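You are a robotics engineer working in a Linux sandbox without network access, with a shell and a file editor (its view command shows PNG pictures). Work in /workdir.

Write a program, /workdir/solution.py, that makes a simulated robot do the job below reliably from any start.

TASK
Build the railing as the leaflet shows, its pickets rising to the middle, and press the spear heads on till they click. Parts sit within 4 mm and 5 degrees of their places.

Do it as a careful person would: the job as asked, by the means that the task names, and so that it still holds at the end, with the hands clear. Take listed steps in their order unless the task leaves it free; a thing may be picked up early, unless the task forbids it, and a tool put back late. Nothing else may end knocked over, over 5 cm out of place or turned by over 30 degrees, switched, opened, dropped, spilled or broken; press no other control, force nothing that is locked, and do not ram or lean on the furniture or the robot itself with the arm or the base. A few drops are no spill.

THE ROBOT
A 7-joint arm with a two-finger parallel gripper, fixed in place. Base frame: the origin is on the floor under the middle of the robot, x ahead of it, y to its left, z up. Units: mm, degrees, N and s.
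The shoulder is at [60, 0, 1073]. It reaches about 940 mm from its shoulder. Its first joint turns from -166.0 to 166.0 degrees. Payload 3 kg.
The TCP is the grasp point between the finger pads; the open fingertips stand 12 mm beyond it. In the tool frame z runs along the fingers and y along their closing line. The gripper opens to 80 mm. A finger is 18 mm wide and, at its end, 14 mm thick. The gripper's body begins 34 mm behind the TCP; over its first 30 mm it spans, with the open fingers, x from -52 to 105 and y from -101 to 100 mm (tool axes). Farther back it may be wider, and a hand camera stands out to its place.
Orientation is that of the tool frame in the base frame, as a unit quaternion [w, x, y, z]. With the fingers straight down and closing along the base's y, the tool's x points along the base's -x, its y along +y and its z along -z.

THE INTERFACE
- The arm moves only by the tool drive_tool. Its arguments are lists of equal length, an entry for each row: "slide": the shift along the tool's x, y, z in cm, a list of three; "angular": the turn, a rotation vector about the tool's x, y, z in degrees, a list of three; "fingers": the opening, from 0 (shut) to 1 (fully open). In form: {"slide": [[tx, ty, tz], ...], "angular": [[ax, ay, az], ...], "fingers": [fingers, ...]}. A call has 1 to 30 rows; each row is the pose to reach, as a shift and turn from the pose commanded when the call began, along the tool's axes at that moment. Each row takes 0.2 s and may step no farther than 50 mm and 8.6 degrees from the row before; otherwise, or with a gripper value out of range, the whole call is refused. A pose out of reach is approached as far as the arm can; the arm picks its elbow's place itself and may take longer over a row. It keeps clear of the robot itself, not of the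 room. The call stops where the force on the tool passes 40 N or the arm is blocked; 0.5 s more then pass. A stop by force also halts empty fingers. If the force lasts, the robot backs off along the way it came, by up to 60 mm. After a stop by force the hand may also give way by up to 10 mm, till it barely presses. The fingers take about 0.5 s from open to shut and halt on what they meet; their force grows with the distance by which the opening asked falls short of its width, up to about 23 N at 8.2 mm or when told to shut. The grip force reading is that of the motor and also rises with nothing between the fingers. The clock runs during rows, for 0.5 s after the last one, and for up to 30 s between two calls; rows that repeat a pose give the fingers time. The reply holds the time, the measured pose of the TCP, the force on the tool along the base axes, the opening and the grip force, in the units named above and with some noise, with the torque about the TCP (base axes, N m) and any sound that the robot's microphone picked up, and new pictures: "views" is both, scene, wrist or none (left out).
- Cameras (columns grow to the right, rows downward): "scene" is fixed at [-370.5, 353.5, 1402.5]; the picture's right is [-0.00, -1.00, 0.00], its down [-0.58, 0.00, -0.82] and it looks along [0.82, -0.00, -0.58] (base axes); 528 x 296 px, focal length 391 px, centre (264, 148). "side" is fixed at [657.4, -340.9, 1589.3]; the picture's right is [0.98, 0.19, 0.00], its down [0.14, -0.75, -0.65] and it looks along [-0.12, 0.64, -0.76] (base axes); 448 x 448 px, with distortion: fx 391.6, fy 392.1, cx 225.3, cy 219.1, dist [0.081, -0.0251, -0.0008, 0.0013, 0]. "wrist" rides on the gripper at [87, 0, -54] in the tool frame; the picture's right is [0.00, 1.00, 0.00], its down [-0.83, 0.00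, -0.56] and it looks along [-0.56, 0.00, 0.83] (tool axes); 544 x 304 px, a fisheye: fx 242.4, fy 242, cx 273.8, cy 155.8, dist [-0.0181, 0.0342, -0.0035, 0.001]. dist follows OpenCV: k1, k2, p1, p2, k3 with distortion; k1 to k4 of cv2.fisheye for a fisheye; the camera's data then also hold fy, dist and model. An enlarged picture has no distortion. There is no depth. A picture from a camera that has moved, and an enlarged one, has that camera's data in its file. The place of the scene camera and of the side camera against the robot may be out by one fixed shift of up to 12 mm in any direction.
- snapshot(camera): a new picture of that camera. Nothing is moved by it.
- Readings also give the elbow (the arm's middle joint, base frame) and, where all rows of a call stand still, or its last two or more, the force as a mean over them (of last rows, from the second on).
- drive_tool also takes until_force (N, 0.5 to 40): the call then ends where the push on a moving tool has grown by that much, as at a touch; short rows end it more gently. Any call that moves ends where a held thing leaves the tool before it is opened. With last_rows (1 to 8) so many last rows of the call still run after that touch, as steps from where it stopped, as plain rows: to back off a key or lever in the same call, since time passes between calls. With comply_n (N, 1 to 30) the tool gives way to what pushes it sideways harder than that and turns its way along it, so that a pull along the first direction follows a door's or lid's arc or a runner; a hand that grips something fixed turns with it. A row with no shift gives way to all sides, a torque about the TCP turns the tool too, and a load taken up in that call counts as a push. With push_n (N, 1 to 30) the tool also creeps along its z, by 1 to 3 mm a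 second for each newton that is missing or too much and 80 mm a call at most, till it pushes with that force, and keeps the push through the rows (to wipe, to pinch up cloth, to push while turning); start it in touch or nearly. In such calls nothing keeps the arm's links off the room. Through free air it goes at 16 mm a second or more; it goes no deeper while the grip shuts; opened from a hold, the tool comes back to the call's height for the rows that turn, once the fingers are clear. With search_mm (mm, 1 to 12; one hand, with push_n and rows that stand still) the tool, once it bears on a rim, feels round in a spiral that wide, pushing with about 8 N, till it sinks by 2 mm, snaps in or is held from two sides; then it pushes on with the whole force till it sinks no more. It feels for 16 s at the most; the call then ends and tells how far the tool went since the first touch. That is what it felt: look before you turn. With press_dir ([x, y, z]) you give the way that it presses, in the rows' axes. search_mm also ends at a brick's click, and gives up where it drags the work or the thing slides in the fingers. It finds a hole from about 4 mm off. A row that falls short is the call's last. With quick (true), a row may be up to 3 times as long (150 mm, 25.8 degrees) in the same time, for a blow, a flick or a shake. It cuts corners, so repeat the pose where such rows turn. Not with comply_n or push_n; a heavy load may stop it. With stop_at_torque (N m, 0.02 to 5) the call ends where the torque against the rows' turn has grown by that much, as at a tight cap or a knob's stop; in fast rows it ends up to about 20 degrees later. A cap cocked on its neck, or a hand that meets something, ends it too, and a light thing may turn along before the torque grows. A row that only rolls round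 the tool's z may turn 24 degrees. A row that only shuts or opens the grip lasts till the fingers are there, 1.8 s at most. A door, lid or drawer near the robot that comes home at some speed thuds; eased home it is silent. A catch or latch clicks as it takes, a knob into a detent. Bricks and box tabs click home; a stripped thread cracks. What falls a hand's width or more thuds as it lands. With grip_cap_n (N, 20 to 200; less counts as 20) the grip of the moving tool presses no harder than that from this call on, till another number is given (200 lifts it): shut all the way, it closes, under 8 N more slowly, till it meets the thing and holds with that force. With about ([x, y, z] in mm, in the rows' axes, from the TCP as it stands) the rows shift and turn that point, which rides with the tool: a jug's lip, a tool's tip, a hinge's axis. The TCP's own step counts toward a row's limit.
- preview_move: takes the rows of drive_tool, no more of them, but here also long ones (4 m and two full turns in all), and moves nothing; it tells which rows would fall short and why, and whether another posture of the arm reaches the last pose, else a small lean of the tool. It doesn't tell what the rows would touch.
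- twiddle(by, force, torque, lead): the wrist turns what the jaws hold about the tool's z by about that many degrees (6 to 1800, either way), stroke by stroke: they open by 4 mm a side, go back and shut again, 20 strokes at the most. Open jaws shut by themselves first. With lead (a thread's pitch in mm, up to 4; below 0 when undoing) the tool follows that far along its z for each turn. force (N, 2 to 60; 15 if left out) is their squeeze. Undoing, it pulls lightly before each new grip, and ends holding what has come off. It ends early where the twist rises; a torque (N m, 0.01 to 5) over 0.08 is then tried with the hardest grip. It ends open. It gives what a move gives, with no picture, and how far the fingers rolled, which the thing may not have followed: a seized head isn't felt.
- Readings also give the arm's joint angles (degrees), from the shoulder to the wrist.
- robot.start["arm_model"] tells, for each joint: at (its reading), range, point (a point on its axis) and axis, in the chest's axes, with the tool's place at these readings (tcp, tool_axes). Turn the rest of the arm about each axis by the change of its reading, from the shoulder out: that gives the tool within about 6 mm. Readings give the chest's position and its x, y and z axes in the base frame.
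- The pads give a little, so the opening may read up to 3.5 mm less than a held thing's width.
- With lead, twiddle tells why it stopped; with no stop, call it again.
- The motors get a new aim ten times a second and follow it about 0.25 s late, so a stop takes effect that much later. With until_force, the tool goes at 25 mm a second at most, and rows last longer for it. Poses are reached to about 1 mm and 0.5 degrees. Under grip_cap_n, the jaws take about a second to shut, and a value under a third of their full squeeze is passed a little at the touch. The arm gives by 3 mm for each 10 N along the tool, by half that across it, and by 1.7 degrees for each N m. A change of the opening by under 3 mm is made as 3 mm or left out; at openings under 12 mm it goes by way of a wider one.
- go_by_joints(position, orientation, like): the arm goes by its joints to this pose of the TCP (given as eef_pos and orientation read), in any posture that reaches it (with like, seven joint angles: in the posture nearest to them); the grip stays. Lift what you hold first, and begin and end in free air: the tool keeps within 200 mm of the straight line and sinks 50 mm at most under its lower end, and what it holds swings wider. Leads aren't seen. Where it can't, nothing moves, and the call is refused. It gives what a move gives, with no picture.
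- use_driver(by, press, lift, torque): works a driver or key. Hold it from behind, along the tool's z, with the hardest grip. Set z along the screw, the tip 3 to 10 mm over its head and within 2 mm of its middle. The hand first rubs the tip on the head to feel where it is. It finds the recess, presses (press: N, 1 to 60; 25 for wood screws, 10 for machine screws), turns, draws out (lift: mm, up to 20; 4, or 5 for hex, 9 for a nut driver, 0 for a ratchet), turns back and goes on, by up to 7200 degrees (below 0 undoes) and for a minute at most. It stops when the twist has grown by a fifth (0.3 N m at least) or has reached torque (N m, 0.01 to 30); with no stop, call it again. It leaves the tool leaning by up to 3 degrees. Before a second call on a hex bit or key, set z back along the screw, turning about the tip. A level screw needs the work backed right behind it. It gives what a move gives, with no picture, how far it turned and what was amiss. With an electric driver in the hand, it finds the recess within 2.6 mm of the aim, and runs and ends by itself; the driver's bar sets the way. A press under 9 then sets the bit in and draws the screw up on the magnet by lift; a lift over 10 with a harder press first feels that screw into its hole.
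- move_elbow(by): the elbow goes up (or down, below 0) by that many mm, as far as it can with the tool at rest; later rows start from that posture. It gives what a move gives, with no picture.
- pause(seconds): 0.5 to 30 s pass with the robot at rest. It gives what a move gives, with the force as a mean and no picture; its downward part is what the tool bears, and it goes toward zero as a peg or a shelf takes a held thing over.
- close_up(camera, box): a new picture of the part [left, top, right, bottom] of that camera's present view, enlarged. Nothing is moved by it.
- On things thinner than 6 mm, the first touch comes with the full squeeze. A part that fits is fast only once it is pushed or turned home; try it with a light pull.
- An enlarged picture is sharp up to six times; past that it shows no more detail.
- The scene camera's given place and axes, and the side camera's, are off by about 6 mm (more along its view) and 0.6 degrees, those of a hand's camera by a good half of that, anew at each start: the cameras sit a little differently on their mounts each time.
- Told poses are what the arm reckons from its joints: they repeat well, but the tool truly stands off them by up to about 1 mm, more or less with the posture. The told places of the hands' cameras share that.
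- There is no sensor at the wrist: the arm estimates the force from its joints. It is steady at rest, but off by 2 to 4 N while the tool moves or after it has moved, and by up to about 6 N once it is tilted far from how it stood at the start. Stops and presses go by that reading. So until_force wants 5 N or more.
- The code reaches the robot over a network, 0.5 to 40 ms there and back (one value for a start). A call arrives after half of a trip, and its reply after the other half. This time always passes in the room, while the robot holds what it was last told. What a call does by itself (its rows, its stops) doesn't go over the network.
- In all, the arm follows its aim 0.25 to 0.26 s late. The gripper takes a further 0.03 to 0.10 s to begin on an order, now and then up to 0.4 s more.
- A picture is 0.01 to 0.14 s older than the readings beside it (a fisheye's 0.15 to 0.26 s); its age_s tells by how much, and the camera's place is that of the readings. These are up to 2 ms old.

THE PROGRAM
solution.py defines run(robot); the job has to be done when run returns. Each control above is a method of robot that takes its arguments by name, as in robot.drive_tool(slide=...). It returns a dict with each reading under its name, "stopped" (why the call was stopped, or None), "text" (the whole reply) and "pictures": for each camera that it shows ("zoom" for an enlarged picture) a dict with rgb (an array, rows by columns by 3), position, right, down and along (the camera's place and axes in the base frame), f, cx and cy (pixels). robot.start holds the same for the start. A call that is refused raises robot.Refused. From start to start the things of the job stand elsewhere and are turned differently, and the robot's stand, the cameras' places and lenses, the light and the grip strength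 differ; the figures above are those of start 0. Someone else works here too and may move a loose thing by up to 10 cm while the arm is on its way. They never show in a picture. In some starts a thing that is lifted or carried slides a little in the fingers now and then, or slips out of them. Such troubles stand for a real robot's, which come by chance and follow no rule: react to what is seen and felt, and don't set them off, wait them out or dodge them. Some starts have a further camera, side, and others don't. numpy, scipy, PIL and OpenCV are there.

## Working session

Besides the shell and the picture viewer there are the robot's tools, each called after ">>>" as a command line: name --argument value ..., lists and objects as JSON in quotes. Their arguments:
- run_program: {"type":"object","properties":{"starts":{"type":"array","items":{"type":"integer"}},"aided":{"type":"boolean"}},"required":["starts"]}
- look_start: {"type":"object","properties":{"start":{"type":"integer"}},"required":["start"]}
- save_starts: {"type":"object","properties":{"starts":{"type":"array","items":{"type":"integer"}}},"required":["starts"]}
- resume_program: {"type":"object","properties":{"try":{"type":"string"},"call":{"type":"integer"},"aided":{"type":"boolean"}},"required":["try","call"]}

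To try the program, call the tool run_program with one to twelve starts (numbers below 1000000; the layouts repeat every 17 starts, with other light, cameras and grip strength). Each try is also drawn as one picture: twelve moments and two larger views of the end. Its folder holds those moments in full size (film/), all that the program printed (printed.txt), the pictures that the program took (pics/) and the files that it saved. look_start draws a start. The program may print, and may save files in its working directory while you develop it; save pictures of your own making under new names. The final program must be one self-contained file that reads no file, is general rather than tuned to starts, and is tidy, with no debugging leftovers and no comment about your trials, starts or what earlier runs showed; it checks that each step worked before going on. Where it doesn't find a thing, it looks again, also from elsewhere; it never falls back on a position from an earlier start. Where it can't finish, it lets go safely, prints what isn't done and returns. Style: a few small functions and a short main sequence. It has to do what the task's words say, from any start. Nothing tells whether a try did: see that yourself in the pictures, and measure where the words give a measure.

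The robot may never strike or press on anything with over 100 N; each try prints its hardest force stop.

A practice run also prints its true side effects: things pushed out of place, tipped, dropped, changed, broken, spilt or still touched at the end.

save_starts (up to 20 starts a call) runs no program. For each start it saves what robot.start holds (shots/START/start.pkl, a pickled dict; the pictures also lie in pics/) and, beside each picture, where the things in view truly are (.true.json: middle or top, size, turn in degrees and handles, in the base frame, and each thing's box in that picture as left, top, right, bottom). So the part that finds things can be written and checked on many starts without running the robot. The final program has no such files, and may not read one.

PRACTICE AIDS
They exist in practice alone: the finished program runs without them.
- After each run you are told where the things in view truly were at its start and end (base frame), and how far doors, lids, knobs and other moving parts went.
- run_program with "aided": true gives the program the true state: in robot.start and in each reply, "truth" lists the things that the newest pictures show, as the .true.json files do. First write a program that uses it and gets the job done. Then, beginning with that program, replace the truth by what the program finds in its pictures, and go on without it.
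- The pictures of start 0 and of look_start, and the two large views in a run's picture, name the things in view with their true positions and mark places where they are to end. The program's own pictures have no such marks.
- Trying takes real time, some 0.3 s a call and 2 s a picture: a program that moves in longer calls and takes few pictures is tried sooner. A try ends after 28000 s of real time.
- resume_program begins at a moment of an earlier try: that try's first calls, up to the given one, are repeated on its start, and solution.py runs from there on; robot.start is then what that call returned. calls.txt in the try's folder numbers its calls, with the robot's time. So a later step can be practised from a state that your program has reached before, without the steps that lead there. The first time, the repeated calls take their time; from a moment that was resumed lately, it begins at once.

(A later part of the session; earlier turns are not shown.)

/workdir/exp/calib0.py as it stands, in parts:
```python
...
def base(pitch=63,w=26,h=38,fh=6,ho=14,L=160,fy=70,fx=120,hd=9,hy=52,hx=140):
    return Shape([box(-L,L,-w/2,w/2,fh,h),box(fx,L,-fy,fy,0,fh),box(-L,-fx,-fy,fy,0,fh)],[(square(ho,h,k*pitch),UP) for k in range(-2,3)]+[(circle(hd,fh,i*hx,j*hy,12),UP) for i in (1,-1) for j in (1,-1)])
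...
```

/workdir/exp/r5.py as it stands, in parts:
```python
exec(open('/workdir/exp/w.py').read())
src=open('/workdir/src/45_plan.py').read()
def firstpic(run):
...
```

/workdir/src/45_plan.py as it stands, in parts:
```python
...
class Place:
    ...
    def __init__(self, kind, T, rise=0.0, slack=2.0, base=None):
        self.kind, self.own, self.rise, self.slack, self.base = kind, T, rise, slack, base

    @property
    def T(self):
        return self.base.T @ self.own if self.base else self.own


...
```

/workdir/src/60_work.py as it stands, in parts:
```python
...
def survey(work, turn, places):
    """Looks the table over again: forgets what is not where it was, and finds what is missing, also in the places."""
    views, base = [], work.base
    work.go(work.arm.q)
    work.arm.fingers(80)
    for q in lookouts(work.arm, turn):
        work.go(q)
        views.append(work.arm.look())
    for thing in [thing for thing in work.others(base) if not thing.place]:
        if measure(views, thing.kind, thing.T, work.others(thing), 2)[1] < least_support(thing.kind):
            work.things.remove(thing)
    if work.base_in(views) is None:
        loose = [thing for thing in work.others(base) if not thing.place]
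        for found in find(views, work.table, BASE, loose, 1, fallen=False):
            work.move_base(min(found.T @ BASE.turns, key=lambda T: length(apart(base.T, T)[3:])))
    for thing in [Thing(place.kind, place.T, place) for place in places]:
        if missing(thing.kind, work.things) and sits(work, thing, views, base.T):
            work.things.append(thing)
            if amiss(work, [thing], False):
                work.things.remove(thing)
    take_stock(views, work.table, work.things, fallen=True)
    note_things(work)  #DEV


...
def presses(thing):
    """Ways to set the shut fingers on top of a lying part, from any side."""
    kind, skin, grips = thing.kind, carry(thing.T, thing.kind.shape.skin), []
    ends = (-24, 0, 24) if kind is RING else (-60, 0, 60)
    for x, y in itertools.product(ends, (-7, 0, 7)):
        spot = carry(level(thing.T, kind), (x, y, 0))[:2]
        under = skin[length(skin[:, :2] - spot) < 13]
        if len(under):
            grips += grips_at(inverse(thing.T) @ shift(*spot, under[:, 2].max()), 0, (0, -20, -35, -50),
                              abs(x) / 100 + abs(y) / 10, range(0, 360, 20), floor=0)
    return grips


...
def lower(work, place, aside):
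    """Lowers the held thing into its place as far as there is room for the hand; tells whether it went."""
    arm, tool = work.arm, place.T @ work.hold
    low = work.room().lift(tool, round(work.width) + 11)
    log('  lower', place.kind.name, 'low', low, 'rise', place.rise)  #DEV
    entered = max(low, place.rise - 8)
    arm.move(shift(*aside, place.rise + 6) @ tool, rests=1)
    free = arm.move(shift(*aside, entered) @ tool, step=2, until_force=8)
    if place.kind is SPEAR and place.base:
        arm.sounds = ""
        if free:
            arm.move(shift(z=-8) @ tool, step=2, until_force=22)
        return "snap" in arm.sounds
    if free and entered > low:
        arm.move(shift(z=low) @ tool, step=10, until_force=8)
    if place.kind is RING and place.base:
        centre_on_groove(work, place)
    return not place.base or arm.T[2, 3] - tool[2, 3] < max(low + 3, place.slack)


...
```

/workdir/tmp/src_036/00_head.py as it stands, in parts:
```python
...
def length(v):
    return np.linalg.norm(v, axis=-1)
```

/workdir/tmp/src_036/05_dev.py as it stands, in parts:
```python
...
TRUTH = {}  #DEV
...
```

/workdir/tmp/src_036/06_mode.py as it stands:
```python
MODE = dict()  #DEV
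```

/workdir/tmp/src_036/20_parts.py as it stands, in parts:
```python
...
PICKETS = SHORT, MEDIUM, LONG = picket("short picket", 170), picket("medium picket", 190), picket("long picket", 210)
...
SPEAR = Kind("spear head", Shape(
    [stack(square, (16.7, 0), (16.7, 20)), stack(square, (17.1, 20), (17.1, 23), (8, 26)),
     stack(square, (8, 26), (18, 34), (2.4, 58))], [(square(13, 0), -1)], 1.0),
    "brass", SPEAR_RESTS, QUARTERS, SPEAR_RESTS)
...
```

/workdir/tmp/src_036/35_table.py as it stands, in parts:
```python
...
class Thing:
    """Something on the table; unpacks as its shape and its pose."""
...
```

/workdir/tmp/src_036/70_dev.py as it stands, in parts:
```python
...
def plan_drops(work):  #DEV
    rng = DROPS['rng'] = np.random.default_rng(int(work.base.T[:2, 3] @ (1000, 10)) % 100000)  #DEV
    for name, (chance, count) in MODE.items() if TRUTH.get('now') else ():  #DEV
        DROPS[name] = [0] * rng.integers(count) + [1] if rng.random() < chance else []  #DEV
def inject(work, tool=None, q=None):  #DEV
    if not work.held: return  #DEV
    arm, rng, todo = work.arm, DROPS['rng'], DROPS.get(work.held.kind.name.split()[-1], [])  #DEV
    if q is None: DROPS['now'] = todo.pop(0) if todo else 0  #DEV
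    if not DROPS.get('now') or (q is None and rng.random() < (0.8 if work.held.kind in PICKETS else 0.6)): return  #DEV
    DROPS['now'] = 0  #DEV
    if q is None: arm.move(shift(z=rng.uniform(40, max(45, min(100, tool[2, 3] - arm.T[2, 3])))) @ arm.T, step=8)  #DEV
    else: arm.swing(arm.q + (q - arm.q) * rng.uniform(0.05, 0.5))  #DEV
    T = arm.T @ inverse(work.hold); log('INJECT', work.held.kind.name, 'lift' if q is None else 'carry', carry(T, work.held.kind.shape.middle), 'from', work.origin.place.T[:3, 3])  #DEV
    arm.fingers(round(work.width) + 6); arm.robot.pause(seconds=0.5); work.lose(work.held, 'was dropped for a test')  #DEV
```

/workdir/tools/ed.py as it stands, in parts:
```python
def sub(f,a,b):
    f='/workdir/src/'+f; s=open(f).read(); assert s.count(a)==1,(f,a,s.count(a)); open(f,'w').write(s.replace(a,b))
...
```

```bash
cd /workdir; tail -6 tmp/mc1.txt; for s in 9 0; do echo == $s; grep -A9 -E "^DRAG" runs/040_start$s/log.txt | grep -v "   pic" | sed 's/ q \[[^]]*\]//; s/stops so far.*//' | cut -c1-330; done; grep -n "passed its limit" runs/040_start9/log.txt | cut -c1-100
```

```text
spear head 0 leaflet {'grip': 7, 'none': 4, 'drag1': 3, 'slant': 1}
spear head 0 trestle {'grip': 11, 'slant': 2, 'drag1': 2, 'none': 1}
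spear head 0 bottom rail {'grip': 27, 'drag1': 6, 'slant': 4, 'none': 7}
spear head 0 picket stand {'dragfail': 1, 'drag1': 3, 'none': 1}
spear head 0 ring stand {'grip': 13, 'drag1': 1}
cpu 170.307178683
== 9
DRAG collar tilt 0.81 0.15 [-30.    51.96   0.  ] [ 730.11 -339.87  753.19] TRUE [ 0.1  0.1 -1.8] tilt 90
   mv 94 189.0 [ 730.8 -340.1  847.1] err [ 0.02  0.12  0.28 -0.04 -0.23  0.04] F [0.8, 2.1, 1.6] gap 80.0 0.1 
  locate collar 0.7 [  0.1   -0.39   0.61   0.17   0.2  -15.  ] TRUE [-0.3  0.7 -1.6] tilt 90
   mv 97 192.2 [ 730.5 -339.7  848. ] err [-0.32  0.2  -0.52 -0.05  0.36  0.04] F [1.1, 1.4, 0.5] gap 0.0 18.7  mean force: [1.03, 1.42, 0.62]
   mv 98 195.2 [ 730.1 -339.6  783. ] err [ 0.09  0.15 -0.52 -0.05  0.36  0.04] F [0.8, 0.3, 1.2] gap 0.0 18.7 
   mv 99 198.8 [ 710.1 -305.5  782. ] err [-15.42 -13.21   0.48   0.23  -0.04   0.04] F [1.5, -0.7, 1.9] gap 0.0 0.0 stopped in row 16: the force on the tool passed its limit at 40 N (the readings are from after the stop); the commanded pose is now the measured one 
   mv 100 200.3 [ 710.  -305.8  846.1] err [-0.01 -0.31  0.9  -0.11  0.02  0.  ] F [1.0, -0.6, 1.4] gap 0.0 0.0  
   mv 101 201.9 [ 710.1 -305.9  846.2] err [-0.14 -0.37  0.8  -0.11  0.02  0.  ] F [1.2, -0.6, 1.6] gap 80.0 0.0  mean force: [1.18, -0.62, 1.61] 
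   mv 102 205.2 [ 645.2 -360.8  892.2] err [ 0.25 -0.02 -0.42  0.02 -0.07 -0.03] F [0.4, 0.9, 1.3] gap 80.0 0.0  
--
DRAG spear head tilt 0.81 0.11 [ -5.21 -29.54   0.  ] [737.28 -67.86 747.3 ] TRUE [ 22.3 -67.9  -1.7] tilt 89
   mv 152 316.5 [738.  -68.2 835.3] err [-0.34  0.06  0.05  0.11  0.    0.  ] F [1.2, 0.6, 1.5] gap 80.0 0.1  
  locate spear head 0.86 [-0.14  0.19 -0.08  0.07  0.01  0.  ] TRUE [ 22.2 -68.   -1.6] tilt 89
   mv 155 320.4 [737.5 -68.9 835.4] err [ 0.08 -0.38  0.11  0.11  0.   -0.11] F [1.1, -0.5, 1.0] gap 0.0 18.3  mean force: [1.24, 0.04, 1.38] 
   mv 156 323.5 [737.6 -69.  770.9] err [-0.02 -0.48 -0.39  0.11  0.   -0.11] F [0.1, 0.7, 2.2] gap 0.0 18.0  
   mv 157 326.4 [732.7 -97.7 770. ] err [-0.33  0.37  0.51 -0.   -0.11 -0.  ] F [-0.3, 2.2, 7.7] gap 0.0 18.3  
   mv 158 327.9 [731.9 -98.3 830.9] err [ 0.81 -0.6   4.1   0.11  0.11 -0.11] F [2.0, -1.0, -0.1] gap 0.0 17.7  
   mv 159 329.4 [731.9 -98.2 831.2] err [ 0.81 -0.5   3.8   0.11  0.11 -0.11] F [1.7, -1.0, 0.2] gap 80.0 0.1  mean force: [1.68, -0.88, 0.18] 
   mv 160 332.9 [ 693.2 -173.6  885.3] err [-0.09 -0.28 -0.    0.05  0.22  0.03] F [1.4, 0.1, 0.7] gap 80.0 0.1  
== 0
DRAG spear head tilt 0.81 0.14 [ 50.  -86.6   0. ] [723.34 278.44 753.44] TRUE [-0.7 -0.6  0.4] tilt 81
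   mv 117 248.6 [724.3 279.8 842.2] err [-0.19  0.25  0.09  0.04 -0.11  0.12] F [0.8, 0.1, 0.9] gap 79.6 0.1 
  locate spear head 0.94 [-0.17 -0.    0.27 -0.    0.33 -0.06] TRUE [-0.9 -0.7  0.5] tilt 81
   mv 120 251.7 [723.2 278.4 842.4] err [ 0.61  0.07 -0.18 -0.33  0.24  0.12] F [1.4, 0.0, 1.1] gap 0.0 17.7  mean force: [1.43, -0.09, 1.26]
   mv 121 254.8 [723.6 278.4 777.7] err [ 0.31 -0.18 -0.48 -0.33  0.24  0.12] F [0.5, 0.7, 2.1] gap 0.0 18.5 
   mv 122 261.1 [774.1 191.  769.6] err [ 0.43 -1.11  7.62 -0.33  0.24  0.12] F [-1.9, -0.2, 6.3] gap 0.0 18.2 
   mv 123 262.6 [772.9 191.1 832.9] err [ 0.85  0.84  1.71 -0.    0.   -0.  ] F [0.2, 1.6, 2.0] gap 0.0 17.6 
   mv 124 264.1 [773.2 192.2 833.9] err [-0.08  1.49  0.71  0.37 -0.35 -0.  ] F [0.8, 1.0, 2.2] gap 80.1 0.0  mean force: [1.06, 1.03, 2.57]
   mv 125 267.0 [761.9 110.8 890.4] err [-0.32 -0.44 -0.7   0.04 -0.01  0.05] F [1.9, -2.1, 0.6] gap 80.1 0.0 
--
DRAG spear head tilt 0.81 0.17 [  5.21 -29.54   0.  ] [777.04 207.3  749.21] TRUE [ 0.  -0.7  0.2] tilt 89
   mv 134 300.2 [777.9 207.7 837.8] err [-0.02  0.39 -0.32  0.11  0.04  0.12] F [1.0, 1.7, 2.0] gap 80.1 0.0 
  locate spear head 0.93 [-0.14  0.01  0.4   0.01  0.01 -0.  ] TRUE [-0.2 -1.1  0.2] tilt 89
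   mv 137 303.5 [776.9 206.7 837.6] err [ 0.52 -0.12 -0.14  0.11  0.04  0.12] F [0.6, 0.6, 0.8] gap 0.0 17.6  mean force: [0.57, 0.58, 0.85]
   mv 138 306.6 [777.2 207.4 772.8] err [-0.16  0.22 -0.34  0.11  0.04  0.12] F [0.4, -2.2, 2.8] gap 0.0 18.3 
   mv 139 309.5 [783.4 177.3 769.7] err [-0.56 -0.84  2.76  0.08 -0.22  0.12] F [-2.7, 0.8, 7.0] gap 0.0 17.7 
   mv 140 311.0 [782.6 177.3 831.9] err [ 0.62  0.52  2.8   0.03  0.25 -0.  ] F [-0.7, 1.3, 0.9] gap 0.0 18.4 
   mv 141 312.6 [782.6 177.2 831.7] err [ 0.69  0.44  3.    0.03  0.25 -0.  ] F [-0.7, 1.3, 1.0] gap 80.1 0.1  mean force: [-0.7, 1.33, 1.02]
   mv 142 315.4 [771.1  96.2 887.1] err [ 0.44  0.18 -0.23  0.04 -0.01  0.05] F [0.9, -2.2, 2.1] gap 80.1 0.0 
121:   mv 99 198.8 [ 710.1 -305.5  782. ] err [-15.42 -13.21   0.48   0.23  -0.04   0.04] F [1.5, -0
```

```bash
cd /workdir && export OMP_NUM_THREADS=1 OPENBLAS_NUM_THREADS=1 && cat > /tmp/e.py <<'E'
exec(open('/workdir/tools/ed.py').read())
sub('60_work.py','''under[:, 2].max()), 0, (0, -20, -35, -50),''','''under[:, 2].max()), 0, (15, -15, -30, -50),''')
sub('60_work.py','''"""Ways to set the shut fingers on top of a lying part, from any side."""''','''"""Ways to set an edge of the shut fingertips on top of a lying part, from any side."""''')
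sub('45_plan.py','''        self.kind, self.own, self.rise, self.slack, self.base = kind, T, rise, slack, base
''','''        self.kind, self.own, self.rise, self.slack, self.base = kind, T, rise, slack, base
        self.clicked = False
''')
sub('60_work.py','''        return "snap" in arm.sounds
''','''        place.clicked = "snap" in arm.sounds
        return place.clicked
''')
sub('60_work.py','''    for thing in [Thing(place.kind, place.T, place) for place in places]:
''','''    for thing in [Thing(place.kind, place.T, place) for place in places if place.clicked or place.kind is not SPEAR]:
''')
sub('70_dev.py','''if TRUTH.get('now') else ():''','''if TRUTH.get('now') and length(work.base.T[:2, 3] - (398, 490)) > 4 else ():''')
sub('70_dev.py','rng.uniform(0.05, 0.5))','rng.uniform(0.2, 0.9))')
sub('70_dev.py','(0.8 if work.held.kind in PICKETS else 0.6)','0.9')
open('/workdir/src/06_mode.py','w').write("MODE = dict(picket=(0.5, 5), collar=(0.7, 3), ring=(0.5, 4), head=(1, 5))  #DEV\n")
E
python /tmp/e.py; bash tools/build.sh; sed -n '/^def presses/,/^def take(/p' src/60_work.py | head -5
```

```text
1918 solution.py
def presses(thing):
    """Ways to set an edge of the shut fingertips on top of a lying part, from any side."""
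    kind, skin, grips = thing.kind, carry(thing.T, thing.kind.shape.skin), []
    ends = (-24, 0, 24) if kind is RING else (-60, 0, 60)
    for x, y in itertools.product(ends, (-7, 0, 7)):
```

>>> run_program --starts '[139,148,149,150,151,152,153,154]' --aided true

```text
start 139: the program ran to its end; ended at 1097 s after 648 calls; force stops 0; side effects: none; picture: runs/041_start139/film.png
truly, at the start (base frame, mm): bottom rail middle [398.0, 490.0, 759.0], turned -41.0 degrees; short picket middle [185.0, 744.0, 830.0], turned -43.0 degrees; medium picket middle [278.0, 659.0, 840.0], turned -43.0 degrees; long picket middle [155.0, 772.0, 850.0], turned -43.0 degrees; medium picket middle [216.0, 716.0, 840.0], turned -43.0 degrees; short picket middle [247.0, 687.0, 830.0], turned -43.0 degrees; cast collar middle [52.0, 687.0, 765.0], turned 111.0 degrees; cast collar middle [271.0, 777.0, 765.0], turned 71.0 degrees; cast collar middle [52.0, 573.0, 765.0], turned -142.0 degrees; channel rail middle [296.0, 428.0, 759.0], turned -43.0 degrees; flat rail middle [258.0, 387.0, 756.0], turned -43.0 degrees; iron ring middle [620.0, 276.0, 774.0], turned -38.0 degrees; iron ring middle [655.0, 320.0, 774.0], turned -38.0 degrees; iron ring middle [686.0, 224.0, 774.0], turned -38.0 degrees; iron ring middle [721.0, 268.0, 774.0], turned -38.0 degrees; spear head middle [571.0, 540.0, 749.0], turned 146.0 degrees
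truly, at the end (base frame, mm): bottom rail middle [398.0, 490.0, 759.0], turned -41.0 degrees; short picket middle [494.0, 406.0, 837.0], turned -131.0 degrees; medium picket middle [349.0, 533.0, 847.0], turned 49.0 degrees; long picket middle [397.0, 490.0, 857.0], turned 139.0 degrees; medium picket middle [446.0, 448.0, 847.0], turned -41.0 degrees; short picket middle [301.0, 575.0, 837.0], turned -131.0 degrees; cast collar middle [301.0, 575.0, 803.0], turned 49.0 degrees; cast collar middle [494.0, 407.0, 803.0], turned -131.0 degrees; cast collar middle [397.0, 491.0, 803.0], turned -130.0 degrees; channel rail middle [398.0, 491.0, 833.0], turned -41.0 degrees; flat rail middle [398.0, 490.0, 887.0], turned -41.0 degrees; iron ring middle [374.0, 510.0, 859.0], turned 139.0 degrees; iron ring middle [470.0, 428.0, 859.0], turned -41.0 degrees; iron ring middle [326.0, 554.0, 859.0], turned 139.0 degrees; iron ring middle [421.0, 470.0, 859.0], turned 139.0 degrees; spear head middle [301.0, 575.0, 931.0], turned 138.0 degrees

start 148: the program ran to its end; ended at 1306 s after 601 calls; force stops 0; side effects: none; picture: runs/041_start148/film.png
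truly, at the start (base frame, mm): bottom rail middle [527.0, 486.0, 759.0], turned -45.0 degrees; short picket middle [304.0, 731.0, 830.0], turned -61.0 degrees; medium picket middle [366.0, 621.0, 840.0], turned -61.0 degrees; long picket middle [283.0, 768.0, 850.0], turned -61.0 degrees; medium picket middle [325.0, 694.0, 840.0], turned -61.0 degrees; short picket middle [345.0, 658.0, 830.0], turned -61.0 degrees; cast collar middle [604.0, 697.0, 765.0], turned -51.0 degrees; cast collar middle [185.0, 538.0, 765.0], turned 117.0 degrees; cast collar middle [162.0, 627.0, 765.0], turned 160.0 degrees; channel rail middle [460.0, 340.0, 759.0], turned -25.0 degrees; flat rail middle [435.0, 290.0, 756.0], turned -25.0 degrees; iron ring middle [671.0, 331.0, 774.0], turned -49.0 degrees; iron ring middle [713.0, 368.0, 774.0], turned -49.0 degrees; iron ring middle [726.0, 268.0, 774.0], turned -49.0 degrees; iron ring middle [768.0, 305.0, 774.0], turned -49.0 degrees; spear head middle [641.0, 52.0, 749.0], turned 171.0 degrees
truly, at the end (base frame, mm): bottom rail middle [527.0, 486.0, 759.0], turned -45.0 degrees; short picket middle [617.0, 396.0, 837.0], turned 135.0 degrees; medium picket middle [571.0, 442.0, 847.0], turned 135.0 degrees; long picket middle [527.0, 487.0, 857.0], turned -45.0 degrees; medium picket middle [482.0, 531.0, 847.0], turned -45.0 degrees; short picket middle [437.0, 577.0, 837.0], turned -45.0 degrees; cast collar middle [617.0, 396.0, 803.0], turned -45.0 degrees; cast collar middle [690.0, 459.0, 755.0], turned 134.0 degrees; cast collar middle [437.0, 577.0, 803.0], turned 134.0 degrees; channel rail middle [460.0, 341.0, 759.0], turned -25.0 degrees; flat rail middle [436.0, 290.0, 756.0], turned -25.0 degrees;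 iron ring middle [671.0, 331.0, 774.0], turned -49.0 degrees; iron ring middle [713.0, 368.0, 774.0], turned -49.0 degrees; iron ring middle [726.0, 268.0, 774.0], turned -49.0 degrees; iron ring middle [768.0, 305.0, 774.0], turned -49.0 degrees; spear head middle [641.0, 52.0, 749.0], turned 171.0 degrees
Stopped because no collar is in sight and within reach. Not done: collar, channel rail, ring, ring, ring, ring, flat rail, spear head, spear head, spear head, spear head, spear head.

start 149: the program ran to its end; ended at 1328 s after 735 calls; force stops 0; side effects: none; picture: runs/041_start149/film.png
truly, at the start (base frame, mm): bottom rail middle [531.0, 533.0, 759.0], turned -119.0 degrees; short picket middle [351.0, 757.0, 830.0], turned -77.0 degrees; medium picket middle [380.0, 634.0, 840.0], turned -77.0 degrees; long picket middle [342.0, 798.0, 850.0], turned -77.0 degrees; medium picket middle [361.0, 716.0, 840.0], turned -77.0 degrees; short picket middle [370.0, 675.0, 830.0], turned -77.0 degrees; cast collar middle [229.0, 658.0, 765.0], turned 131.0 degrees; cast collar middle [179.0, 712.0, 765.0], turned 97.0 degrees; cast collar middle [149.0, 483.0, 765.0], turned 141.0 degrees; channel rail middle [342.0, 328.0, 759.0], turned -44.0 degrees; flat rail middle [303.0, 288.0, 756.0], turned -44.0 degrees; iron ring middle [618.0, 181.0, 774.0], turned -45.0 degrees; iron ring middle [658.0, 221.0, 774.0], turned -45.0 degrees; iron ring middle [678.0, 122.0, 774.0], turned -45.0 degrees; iron ring middle [717.0, 162.0, 774.0], turned -45.0 degrees; spear head middle [540.0, 190.0, 749.0], turned 52.0 degrees
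truly, at the end (base frame, mm): bottom rail middle [531.0, 533.0, 759.0], turned -119.0 degrees; short picket middle [469.0, 421.0, 837.0], turned -121.0 degrees; medium picket middle [562.0, 588.0, 847.0], turned -119.0 degrees; long picket middle [531.0, 533.0, 857.0], turned -119.0 degrees; medium picket middle [500.0, 477.0, 847.0], turned -119.0 degrees; short picket middle [594.0, 644.0, 837.0], turned -120.0 degrees; cast collar middle [593.0, 644.0, 803.0], turned 60.0 degrees; cast collar middle [531.0, 533.0, 803.0], turned 57.0 degrees; cast collar middle [469.0, 421.0, 803.0], turned -31.0 degrees; channel rail middle [532.0, 533.0, 833.0], turned 61.0 degrees; flat rail middle [531.0, 533.0, 887.0], turned -119.0 degrees; iron ring middle [516.0, 504.0, 859.0], turned 61.0 degrees; iron ring middle [577.0, 616.0, 859.0], turned 60.0 degrees; iron ring middle [485.0, 450.0, 859.0], turned 61.0 degrees; iron ring middle [547.0, 560.0, 859.0], turned -120.0 degrees; spear head middle [594.0, 644.0, 931.0], turned -29.0 degrees

start 150: the program ran to its end; ended at 1452 s after 764 calls; force stops 0; side effects: none; picture: runs/041_start150/film.png
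truly, at the start (base frame, mm): bottom rail middle [436.0, 618.0, 759.0], turned 41.0 degrees; short picket middle [101.0, 638.0, 830.0], turned -58.0 degrees; medium picket middle [168.0, 531.0, 840.0], turned -58.0 degrees; long picket middle [79.0, 674.0, 850.0], turned -58.0 degrees; medium picket middle [124.0, 603.0, 840.0], turned -58.0 degrees; short picket middle [146.0, 567.0, 830.0], turned -58.0 degrees; cast collar middle [242.0, 740.0, 765.0], turned 111.0 degrees; cast collar middle [5.0, 554.0, 765.0], turned 55.0 degrees; cast collar middle [246.0, 815.0, 765.0], turned -141.0 degrees; channel rail middle [334.0, 413.0, 759.0], turned -37.0 degrees; flat rail middle [300.0, 369.0, 756.0], turned -37.0 degrees; iron ring middle [546.0, 249.0, 774.0], turned -62.0 degrees; iron ring middle [596.0, 275.0, 774.0], turned -62.0 degrees; iron ring middle [586.0, 175.0, 774.0], turned -62.0 degrees; iron ring middle [635.0, 201.0, 774.0], turned -62.0 degrees; spear head middle [544.0, 550.0, 749.0], turned -1.0 degrees
truly, at the end (base frame, mm): bottom rail middle [436.0, 618.0, 759.0], turned 41.0 degrees; short picket middle [340.0, 533.0, 837.0], turned 131.0 degrees; medium picket middle [389.0, 576.0, 847.0], turned -49.0 degrees; long picket middle [437.0, 618.0, 857.0], turned 131.0 degrees; medium picket middle [484.0, 660.0, 847.0], turned -139.0 degrees; short picket middle [533.0, 702.0, 837.0], turned -139.0 degrees; cast collar middle [437.0, 618.0, 803.0], turned 41.0 degrees; cast collar middle [533.0, 702.0, 803.0], turned -138.0 degrees; cast collar middle [340.0, 534.0, 803.0], turned 132.0 degrees; channel rail middle [437.0, 618.0, 833.0], turned 41.0 degrees; flat rail middle [437.0, 618.0, 887.0], turned -139.0 degrees; iron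 ring middle [365.0, 555.0, 859.0], turned -139.0 degrees; iron ring middle [414.0, 598.0, 859.0], turned 41.0 degrees; iron ring middle [460.0, 639.0, 859.0], turned -139.0 degrees; iron ring middle [509.0, 681.0, 859.0], turned 41.0 degrees; spear head middle [428.0, 814.0, 749.0], turned -64.0 degrees
Stopped because no spear head is in sight and within reach. Not done: spear head.

start 151: the program ran to its end; ended at 1623 s after 822 calls; force stops 1, the hardest at 53 N; side effects: none; picture: runs/041_start151/film.png
truly, at the start (base frame, mm): bottom rail middle [640.0, 0.0, 759.0], turned -90.0 degrees; short picket middle [663.0, 384.0, 830.0], turned -95.0 degrees; medium picket middle [653.0, 259.0, 840.0], turned -95.0 degrees; long picket middle [667.0, 426.0, 850.0], turned -95.0 degrees; medium picket middle [660.0, 342.0, 840.0], turned -95.0 degrees; short picket middle [656.0, 301.0, 830.0], turned -95.0 degrees; cast collar middle [780.0, 15.0, 765.0], turned 172.0 degrees; cast collar middle [487.0, 329.0, 765.0], turned -14.0 degrees; cast collar middle [878.0, 335.0, 765.0], turned -67.0 degrees; channel rail middle [476.0, 55.0, 759.0], turned -91.0 degrees; flat rail middle [420.0, 55.0, 756.0], turned -91.0 degrees; iron ring middle [686.0, -265.0, 774.0], turned -101.0 degrees; iron ring middle [741.0, -276.0, 774.0], turned -101.0 degrees; iron ring middle [670.0, -348.0, 774.0], turned -101.0 degrees; iron ring middle [725.0, -358.0, 774.0], turned -101.0 degrees; spear head middle [558.0, -318.0, 749.0], turned 36.0 degrees
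truly, at the end (base frame, mm): bottom rail middle [640.0, 0.0, 759.0], turned -90.0 degrees; short picket middle [640.0, -128.0, 837.0], turned 0.0 degrees; medium picket middle [640.0, -64.0, 847.0], turned 90.0 degrees; long picket middle [640.0, 0.0, 857.0], turned 180.0 degrees; medium picket middle [640.0, 64.0, 847.0], turned 180.0 degrees; short picket middle [640.0, 128.0, 837.0], turned 180.0 degrees; cast collar middle [640.0, -128.0, 803.0], turned 177.0 degrees; cast collar middle [640.0, 128.0, 803.0], turned -92.0 degrees; cast collar middle [640.0, 0.0, 803.0], turned 90.0 degrees; channel rail middle [640.0, 0.0, 833.0], turned 90.0 degrees; flat rail middle [640.0, 0.0, 887.0], turned -90.0 degrees; iron ring middle [640.0, -97.0, 859.0], turned -90.0 degrees; iron ring middle [640.0, -33.0, 859.0], turned -91.0 degrees; iron ring middle [640.0, 97.0, 859.0], turned -90.0 degrees; iron ring middle [639.0, 33.0, 859.0], turned 90.0 degrees; spear head middle [712.0, -109.0, 749.0], turned -44.0 degrees
Stopped because no spear head is in sight and within reach. Not done: spear head.

start 152: the program ran to its end; ended at 2037 s after 1093 calls; force stops 0; side effects: none; picture: runs/041_start152/film.png
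truly, at the start (base frame, mm): bottom rail middle [649.0, 69.0, 759.0], turned -104.0 degrees; short picket middle [716.0, 413.0, 830.0], turned -71.0 degrees; medium picket middle [756.0, 294.0, 840.0], turned -71.0 degrees; long picket middle [702.0, 453.0, 850.0], turned -71.0 degrees; medium picket middle [729.0, 373.0, 840.0], turned -71.0 degrees; short picket middle [743.0, 333.0, 830.0], turned -71.0 degrees; cast collar middle [456.0, 299.0, 765.0], turned 133.0 degrees; cast collar middle [583.0, 393.0, 765.0], turned 15.0 degrees; cast collar middle [732.0, 573.0, 765.0], turned -94.0 degrees; channel rail middle [496.0, 84.0, 759.0], turned -86.0 degrees; flat rail middle [440.0, 79.0, 756.0], turned -86.0 degrees; iron ring middle [663.0, -251.0, 774.0], turned -95.0 degrees; iron ring middle [719.0, -256.0, 774.0], turned -95.0 degrees; iron ring middle [655.0, -334.0, 774.0], turned -95.0 degrees; iron ring middle [711.0, -340.0, 774.0], turned -95.0 degrees; spear head middle [457.0, -205.0, 749.0], turned -110.0 degrees
truly, at the end (base frame, mm): bottom rail middle [649.0, 69.0, 759.0], turned -104.0 degrees; short picket middle [618.0, -55.0, 837.0], turned 166.0 degrees; medium picket middle [633.0, 7.0, 847.0], turned 76.0 degrees; long picket middle [649.0, 69.0, 857.0], turned -15.0 degrees; medium picket middle [665.0, 131.0, 847.0], turned -104.0 degrees; short picket middle [680.0, 193.0, 837.0], turned -104.0 degrees; cast collar middle [648.0, 69.0, 803.0], turned -105.0 degrees; cast collar middle [680.0, 194.0, 803.0], turned -14.0 degrees; cast collar middle [618.0, -55.0, 803.0], turned -14.0 degrees; channel rail middle [649.0, 70.0, 833.0], turned 76.0 degrees; flat rail middle [649.0, 70.0, 887.0], turned -104.0 degrees;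 iron ring middle [626.0, -23.0, 859.0], turned 76.0 degrees; iron ring middle [642.0, 38.0, 859.0], turned 76.0 degrees; iron ring middle [673.0, 162.0, 859.0], turned 76.0 degrees; iron ring middle [657.0, 101.0, 859.0], turned -104.0 degrees; spear head middle [504.0, -348.0, 769.0], turned 90.0 degrees
Stopped because a spear head does not go into its place. Not done: spear head, spear head.

start 153: the program ran to its end; ended at 1606 s after 845 calls; force stops 0; side effects: none; picture: runs/041_start153/film.png
truly, at the start (base frame, mm): bottom rail middle [452.0, 371.0, 759.0], turned -43.0 degrees; short picket middle [247.0, 634.0, 830.0], turned -47.0 degrees; medium picket middle [333.0, 541.0, 840.0], turned -47.0 degrees; long picket middle [219.0, 665.0, 850.0], turned -47.0 degrees; medium picket middle [276.0, 603.0, 840.0], turned -47.0 degrees; short picket middle [304.0, 572.0, 830.0], turned -47.0 degrees; cast collar middle [223.0, 429.0, 765.0], turned -176.0 degrees; cast collar middle [582.0, 475.0, 765.0], turned 114.0 degrees; cast collar middle [137.0, 608.0, 765.0], turned -45.0 degrees; channel rail middle [347.0, 280.0, 759.0], turned -47.0 degrees; flat rail middle [306.0, 242.0, 756.0], turned -47.0 degrees; iron ring middle [639.0, 238.0, 774.0], turned -81.0 degrees; iron ring middle [694.0, 247.0, 774.0], turned -81.0 degrees; iron ring middle [652.0, 155.0, 774.0], turned -81.0 degrees; iron ring middle [707.0, 164.0, 774.0], turned -81.0 degrees; spear head middle [575.0, -51.0, 749.0], turned -25.0 degrees
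truly, at the end (base frame, mm): bottom rail middle [452.0, 371.0, 759.0], turned -43.0 degrees; short picket middle [357.0, 457.0, 837.0], turned -42.0 degrees; medium picket middle [499.0, 327.0, 847.0], turned 50.0 degrees; long picket middle [452.0, 371.0, 857.0], turned -43.0 degrees; medium picket middle [405.0, 414.0, 847.0], turned -43.0 degrees; short picket middle [546.0, 284.0, 837.0], turned -43.0 degrees; cast collar middle [357.0, 458.0, 803.0], turned 138.0 degrees; cast collar middle [452.0, 371.0, 803.0], turned -134.0 degrees; cast collar middle [546.0, 284.0, 803.0], turned -135.0 degrees; channel rail middle [452.0, 371.0, 833.0], turned 138.0 degrees; flat rail middle [452.0, 371.0, 887.0], turned -43.0 degrees; iron ring middle [428.0, 393.0, 859.0], turned -43.0 degrees; iron ring middle [382.0, 436.0, 859.0], turned -43.0 degrees; iron ring middle [475.0, 349.0, 859.0], turned 137.0 degrees; iron ring middle [523.0, 306.0, 859.0], turned -43.0 degrees; spear head middle [546.0, 284.0, 931.0], turned -43.0 degrees
Stopped because no spear head is in sight and within reach. Not done: spear head.

start 154: the program ran to its end; ended at 1888 s after 986 calls; force stops 0; side effects: none; picture: runs/041_start154/film.png
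truly, at the start (base frame, mm): bottom rail middle [536.0, 469.0, 759.0], turned -40.0 degrees; short picket middle [284.0, 752.0, 830.0], turned -36.0 degrees; medium picket middle [386.0, 678.0, 840.0], turned -36.0 degrees; long picket middle [250.0, 777.0, 850.0], turned -36.0 degrees; medium picket middle [318.0, 727.0, 840.0], turned -36.0 degrees; short picket middle [352.0, 703.0, 830.0], turned -36.0 degrees; cast collar middle [191.0, 638.0, 765.0], turned -50.0 degrees; cast collar middle [276.0, 532.0, 765.0], turned 115.0 degrees; cast collar middle [631.0, 654.0, 765.0], turned -116.0 degrees; channel rail middle [400.0, 390.0, 759.0], turned -48.0 degrees; flat rail middle [358.0, 352.0, 756.0], turned -48.0 degrees; iron ring middle [744.0, 267.0, 774.0], turned -46.0 degrees; iron ring middle [785.0, 306.0, 774.0], turned -46.0 degrees; iron ring middle [803.0, 207.0, 774.0], turned -46.0 degrees; iron ring middle [843.0, 246.0, 774.0], turned -46.0 degrees; spear head middle [732.0, 204.0, 749.0], turned 145.0 degrees
truly, at the end (base frame, mm): bottom rail middle [536.0, 469.0, 759.0], turned -40.0 degrees; short picket middle [438.0, 552.0, 837.0], turned -40.0 degrees; medium picket middle [584.0, 428.0, 847.0], turned -40.0 degrees; long picket middle [535.0, 469.0, 857.0], turned -130.0 degrees; medium picket middle [486.0, 510.0, 847.0], turned -40.0 degrees; short picket middle [633.0, 386.0, 837.0], turned -40.0 degrees; cast collar middle [535.0, 469.0, 803.0], turned 140.0 degrees; cast collar middle [438.0, 552.0, 803.0], turned 50.0 degrees; cast collar middle [633.0, 387.0, 803.0], turned 50.0 degrees; channel rail middle [536.0, 469.0, 833.0], turned 140.0 degrees; flat rail middle [536.0, 469.0, 887.0], turned -40.0 degrees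; iron ring middle [608.0, 407.0, 859.0], turned -40.0 degrees; iron ring middle [463.0, 530.0, 859.0], turned -40.0 degrees; iron ring middle [560.0, 449.0, 859.0], turned 140.0 degrees; iron ring middle [511.0, 491.0, 859.0], turned -40.0 degrees; spear head middle [695.0, 499.0, 749.0], turned 76.0 degrees
Stopped because no spear head is in sight and within reach. Not done: spear head.
```

```bash
cd /workdir && grep -E "INJECT|DRAG|TROUBLE|passed its limit" runs/041_start*/log.txt | cut -c1-260 | head -80; wc -l src/*.py
```

```text
runs/041_start139/log.txt:TROUBLE a channel rail slipped out of the fingers
runs/041_start148/log.txt:INJECT medium picket carry [ 474.42  526.33 1083.44] from [366.4  622.84 744.39]
runs/041_start148/log.txt:TROUBLE a medium picket was dropped for a test
runs/041_start148/log.txt:TROUBLE a medium picket is not where it was
runs/041_start148/log.txt:TROUBLE a medium picket is held so that it cannot be put in its place
runs/041_start148/log.txt:TROUBLE a medium picket is held so that it cannot be put in its place
runs/041_start148/log.txt:INJECT collar carry [ 621.05  399.71 1045.11] from [183.93 538.81 764.84]
runs/041_start148/log.txt:TROUBLE a collar was dropped for a test
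runs/041_start148/log.txt:TROUBLE no collar is in sight and within reach
runs/041_start148/log.txt:TROUBLE no collar is in sight and within reach
runs/041_start148/log.txt:TROUBLE no collar is in sight and within reach
runs/041_start148/log.txt:TROUBLE no collar is in sight and within reach
runs/041_start149/log.txt:TROUBLE a collar is not where it was
runs/041_start149/log.txt:INJECT ring carry [643.55 414.55 948.25] from [677.42 123.59 773.27]
runs/041_start149/log.txt:TROUBLE a ring was dropped for a test
runs/041_start149/log.txt:TROUBLE a flat rail slipped out of the fingers
runs/041_start149/log.txt:INJECT spear head carry [ 501.12  480.95 1096.91] from [805.04 200.5  748.37]
runs/041_start149/log.txt:TROUBLE a spear head was dropped for a test
runs/041_start150/log.txt:INJECT medium picket carry [215.58 551.19 918.86] from [169.4  533.14 745.03]
runs/041_start150/log.txt:TROUBLE a medium picket was dropped for a test
runs/041_start150/log.txt:INJECT spear head carry [ 526.46  693.74 1076.22] from [516.77 407.92 740.24]
runs/041_start150/log.txt:TROUBLE a spear head was dropped for a test
runs/041_start150/log.txt:TROUBLE no spear head is in sight and within reach
runs/041_start150/log.txt:TROUBLE no spear head is in sight and within reach
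runs/041_start150/log.txt:TROUBLE no spear head is in sight and within reach
runs/041_start150/log.txt:TROUBLE no spear head is in sight and within reach
runs/041_start151/log.txt:INJECT medium picket carry [ 652.46   63.79 1045.63] from [653.04 259.41 744.64]
runs/041_start151/log.txt:TROUBLE a medium picket was dropped for a test
runs/041_start151/log.txt:DRAG medium picket tilt 15.02 1.15 [ 5.21 29.54  0.  ] [781.67  38.93 745.38] TRUE [-0.3 -0.1  0.4] tilt 90
runs/041_start151/log.txt:INJECT collar carry [744.94 -42.27 893.37] from [780.7   14.33 764.69]
runs/041_start151/log.txt:TROUBLE a collar was dropped for a test
runs/041_start151/log.txt:INJECT spear head carry [ 640.99 -129.66 1031.25] from [ 581.14 -300.71  748.11]
runs/041_start151/log.txt:TROUBLE a spear head was dropped for a test
runs/041_start151/log.txt:TROUBLE a spear head was missed by the fingers
runs/041_start151/log.txt:   mv 655 1251.7 [ 643.2 -134.1  953.9] err [15.6   3.34 -0.1   0.36 -0.02 -2.11] F [2.4, 3.1, -1.4] gap 16.5 29.5 q [-39  48   8  85  62 110  41] stopped in row 2: the force on the tool passed its limit at 53 N (the readings are from
runs/041_start151/log.txt:TROUBLE no spear head is in sight and within reach
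runs/041_start151/log.txt:TROUBLE no spear head is in sight and within reach
runs/041_start151/log.txt:TROUBLE no spear head is in sight and within reach
runs/041_start151/log.txt:TROUBLE no spear head is in sight and within reach
runs/041_start152/log.txt:INJECT medium picket carry [730.66 220.18 953.33] from [756.2  294.54 745.58]
runs/041_start152/log.txt:TROUBLE a medium picket was dropped for a test
runs/041_start152/log.txt:DRAG medium picket tilt 15.02 1.74 [ 50.  -86.6   0. ] [714.97 152.84 750.86] TRUE [-0.  -0.2  0.9] tilt 93
runs/041_start152/log.txt:INJECT collar carry [616.99 153.25 967.7 ] from [456.72 299.04 765.73]
runs/041_start152/log.txt:TROUBLE a collar was dropped for a test
runs/041_start152/log.txt:INJECT ring carry [698.97  60.92 954.45] from [ 663.6  -250.24  773.74]
runs/041_start152/log.txt:TROUBLE a ring was dropped for a test
runs/041_start152/log.txt:DRAG ring tilt 15.02 0.66 [ 30.   -51.96   0.  ] [705.56  67.27 766.17] TRUE [0.6 1.3 0.2] tilt 90
runs/041_start152/log.txt:TROUBLE a spear head does not go into its place
runs/041_start152/log.txt:INJECT spear head carry [ 635.36    9.29 1059.1 ] from [ 447.59 -232.44  748.91]
runs/041_start152/log.txt:TROUBLE a spear head was dropped for a test
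runs/041_start152/log.txt:TROUBLE a spear head does not go into its place
runs/041_start152/log.txt:TROUBLE a spear head does not go into its place
runs/041_start153/log.txt:TROUBLE a short picket slipped out of the fingers
runs/041_start153/log.txt:TROUBLE a spear head is held so that it cannot be put in its place
runs/041_start153/log.txt:INJECT spear head carry [ 498.45  328.7  1030.65] from [500.52  42.84 747.37]
runs/041_start153/log.txt:TROUBLE a spear head was dropped for a test
runs/041_start153/log.txt:TROUBLE a spear head slipped out of the fingers
runs/041_start153/log.txt:TROUBLE a spear head slipped out of the fingers
runs/041_start153/log.txt:TROUBLE no spear head is in sight and within reach
runs/041_start153/log.txt:TROUBLE no spear head is in sight and within reach
runs/041_start153/log.txt:TROUBLE no spear head is in sight and within reach
runs/041_start153/log.txt:TROUBLE no spear head is in sight and within reach
runs/041_start154/log.txt:INJECT collar carry [ 73.93 727.55 985.08] from [630.15 653.07 764.02]
runs/041_start154/log.txt:TROUBLE a collar was dropped for a test
runs/041_start154/log.txt:TROUBLE a short picket slipped out of the fingers
runs/041_start154/log.txt:TROUBLE a collar slipped out of the fingers
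runs/041_start154/log.txt:TROUBLE a collar does not go into its place
runs/041_start154/log.txt:TROUBLE a ring slipped out of the fingers
runs/041_start154/log.txt:INJECT spear head carry [ 637.71  386.68 1071.51] from [707.11 221.26 747.13]
runs/041_start154/log.txt:TROUBLE a spear head was dropped for a test
runs/041_start154/log.txt:TROUBLE a spear head was missed by the fingers
runs/041_start154/log.txt:TROUBLE no spear head is in sight and within reach
runs/041_start154/log.txt:TROUBLE no spear head is in sight and within reach
runs/041_start154/log.txt:TROUBLE no spear head is in sight and within reach
runs/041_start154/log.txt:TROUBLE no spear head is in sight and within reach
    64 src/00_head.py
    34 src/05_dev.py
     1 src/06_mode.py
    92 src/10_shape.py
    75 src/20_parts.py
    94 src/25_hand.py
   343 src/30_vision.py
   243 src/35_table.py
    81 src/40_chain.py
   199 src/45_plan.py
    89 src/50_arm.py
    17 src/55_survey.py
   568 src/60_work.py
    18 src/70_dev.py
  1918 total
```

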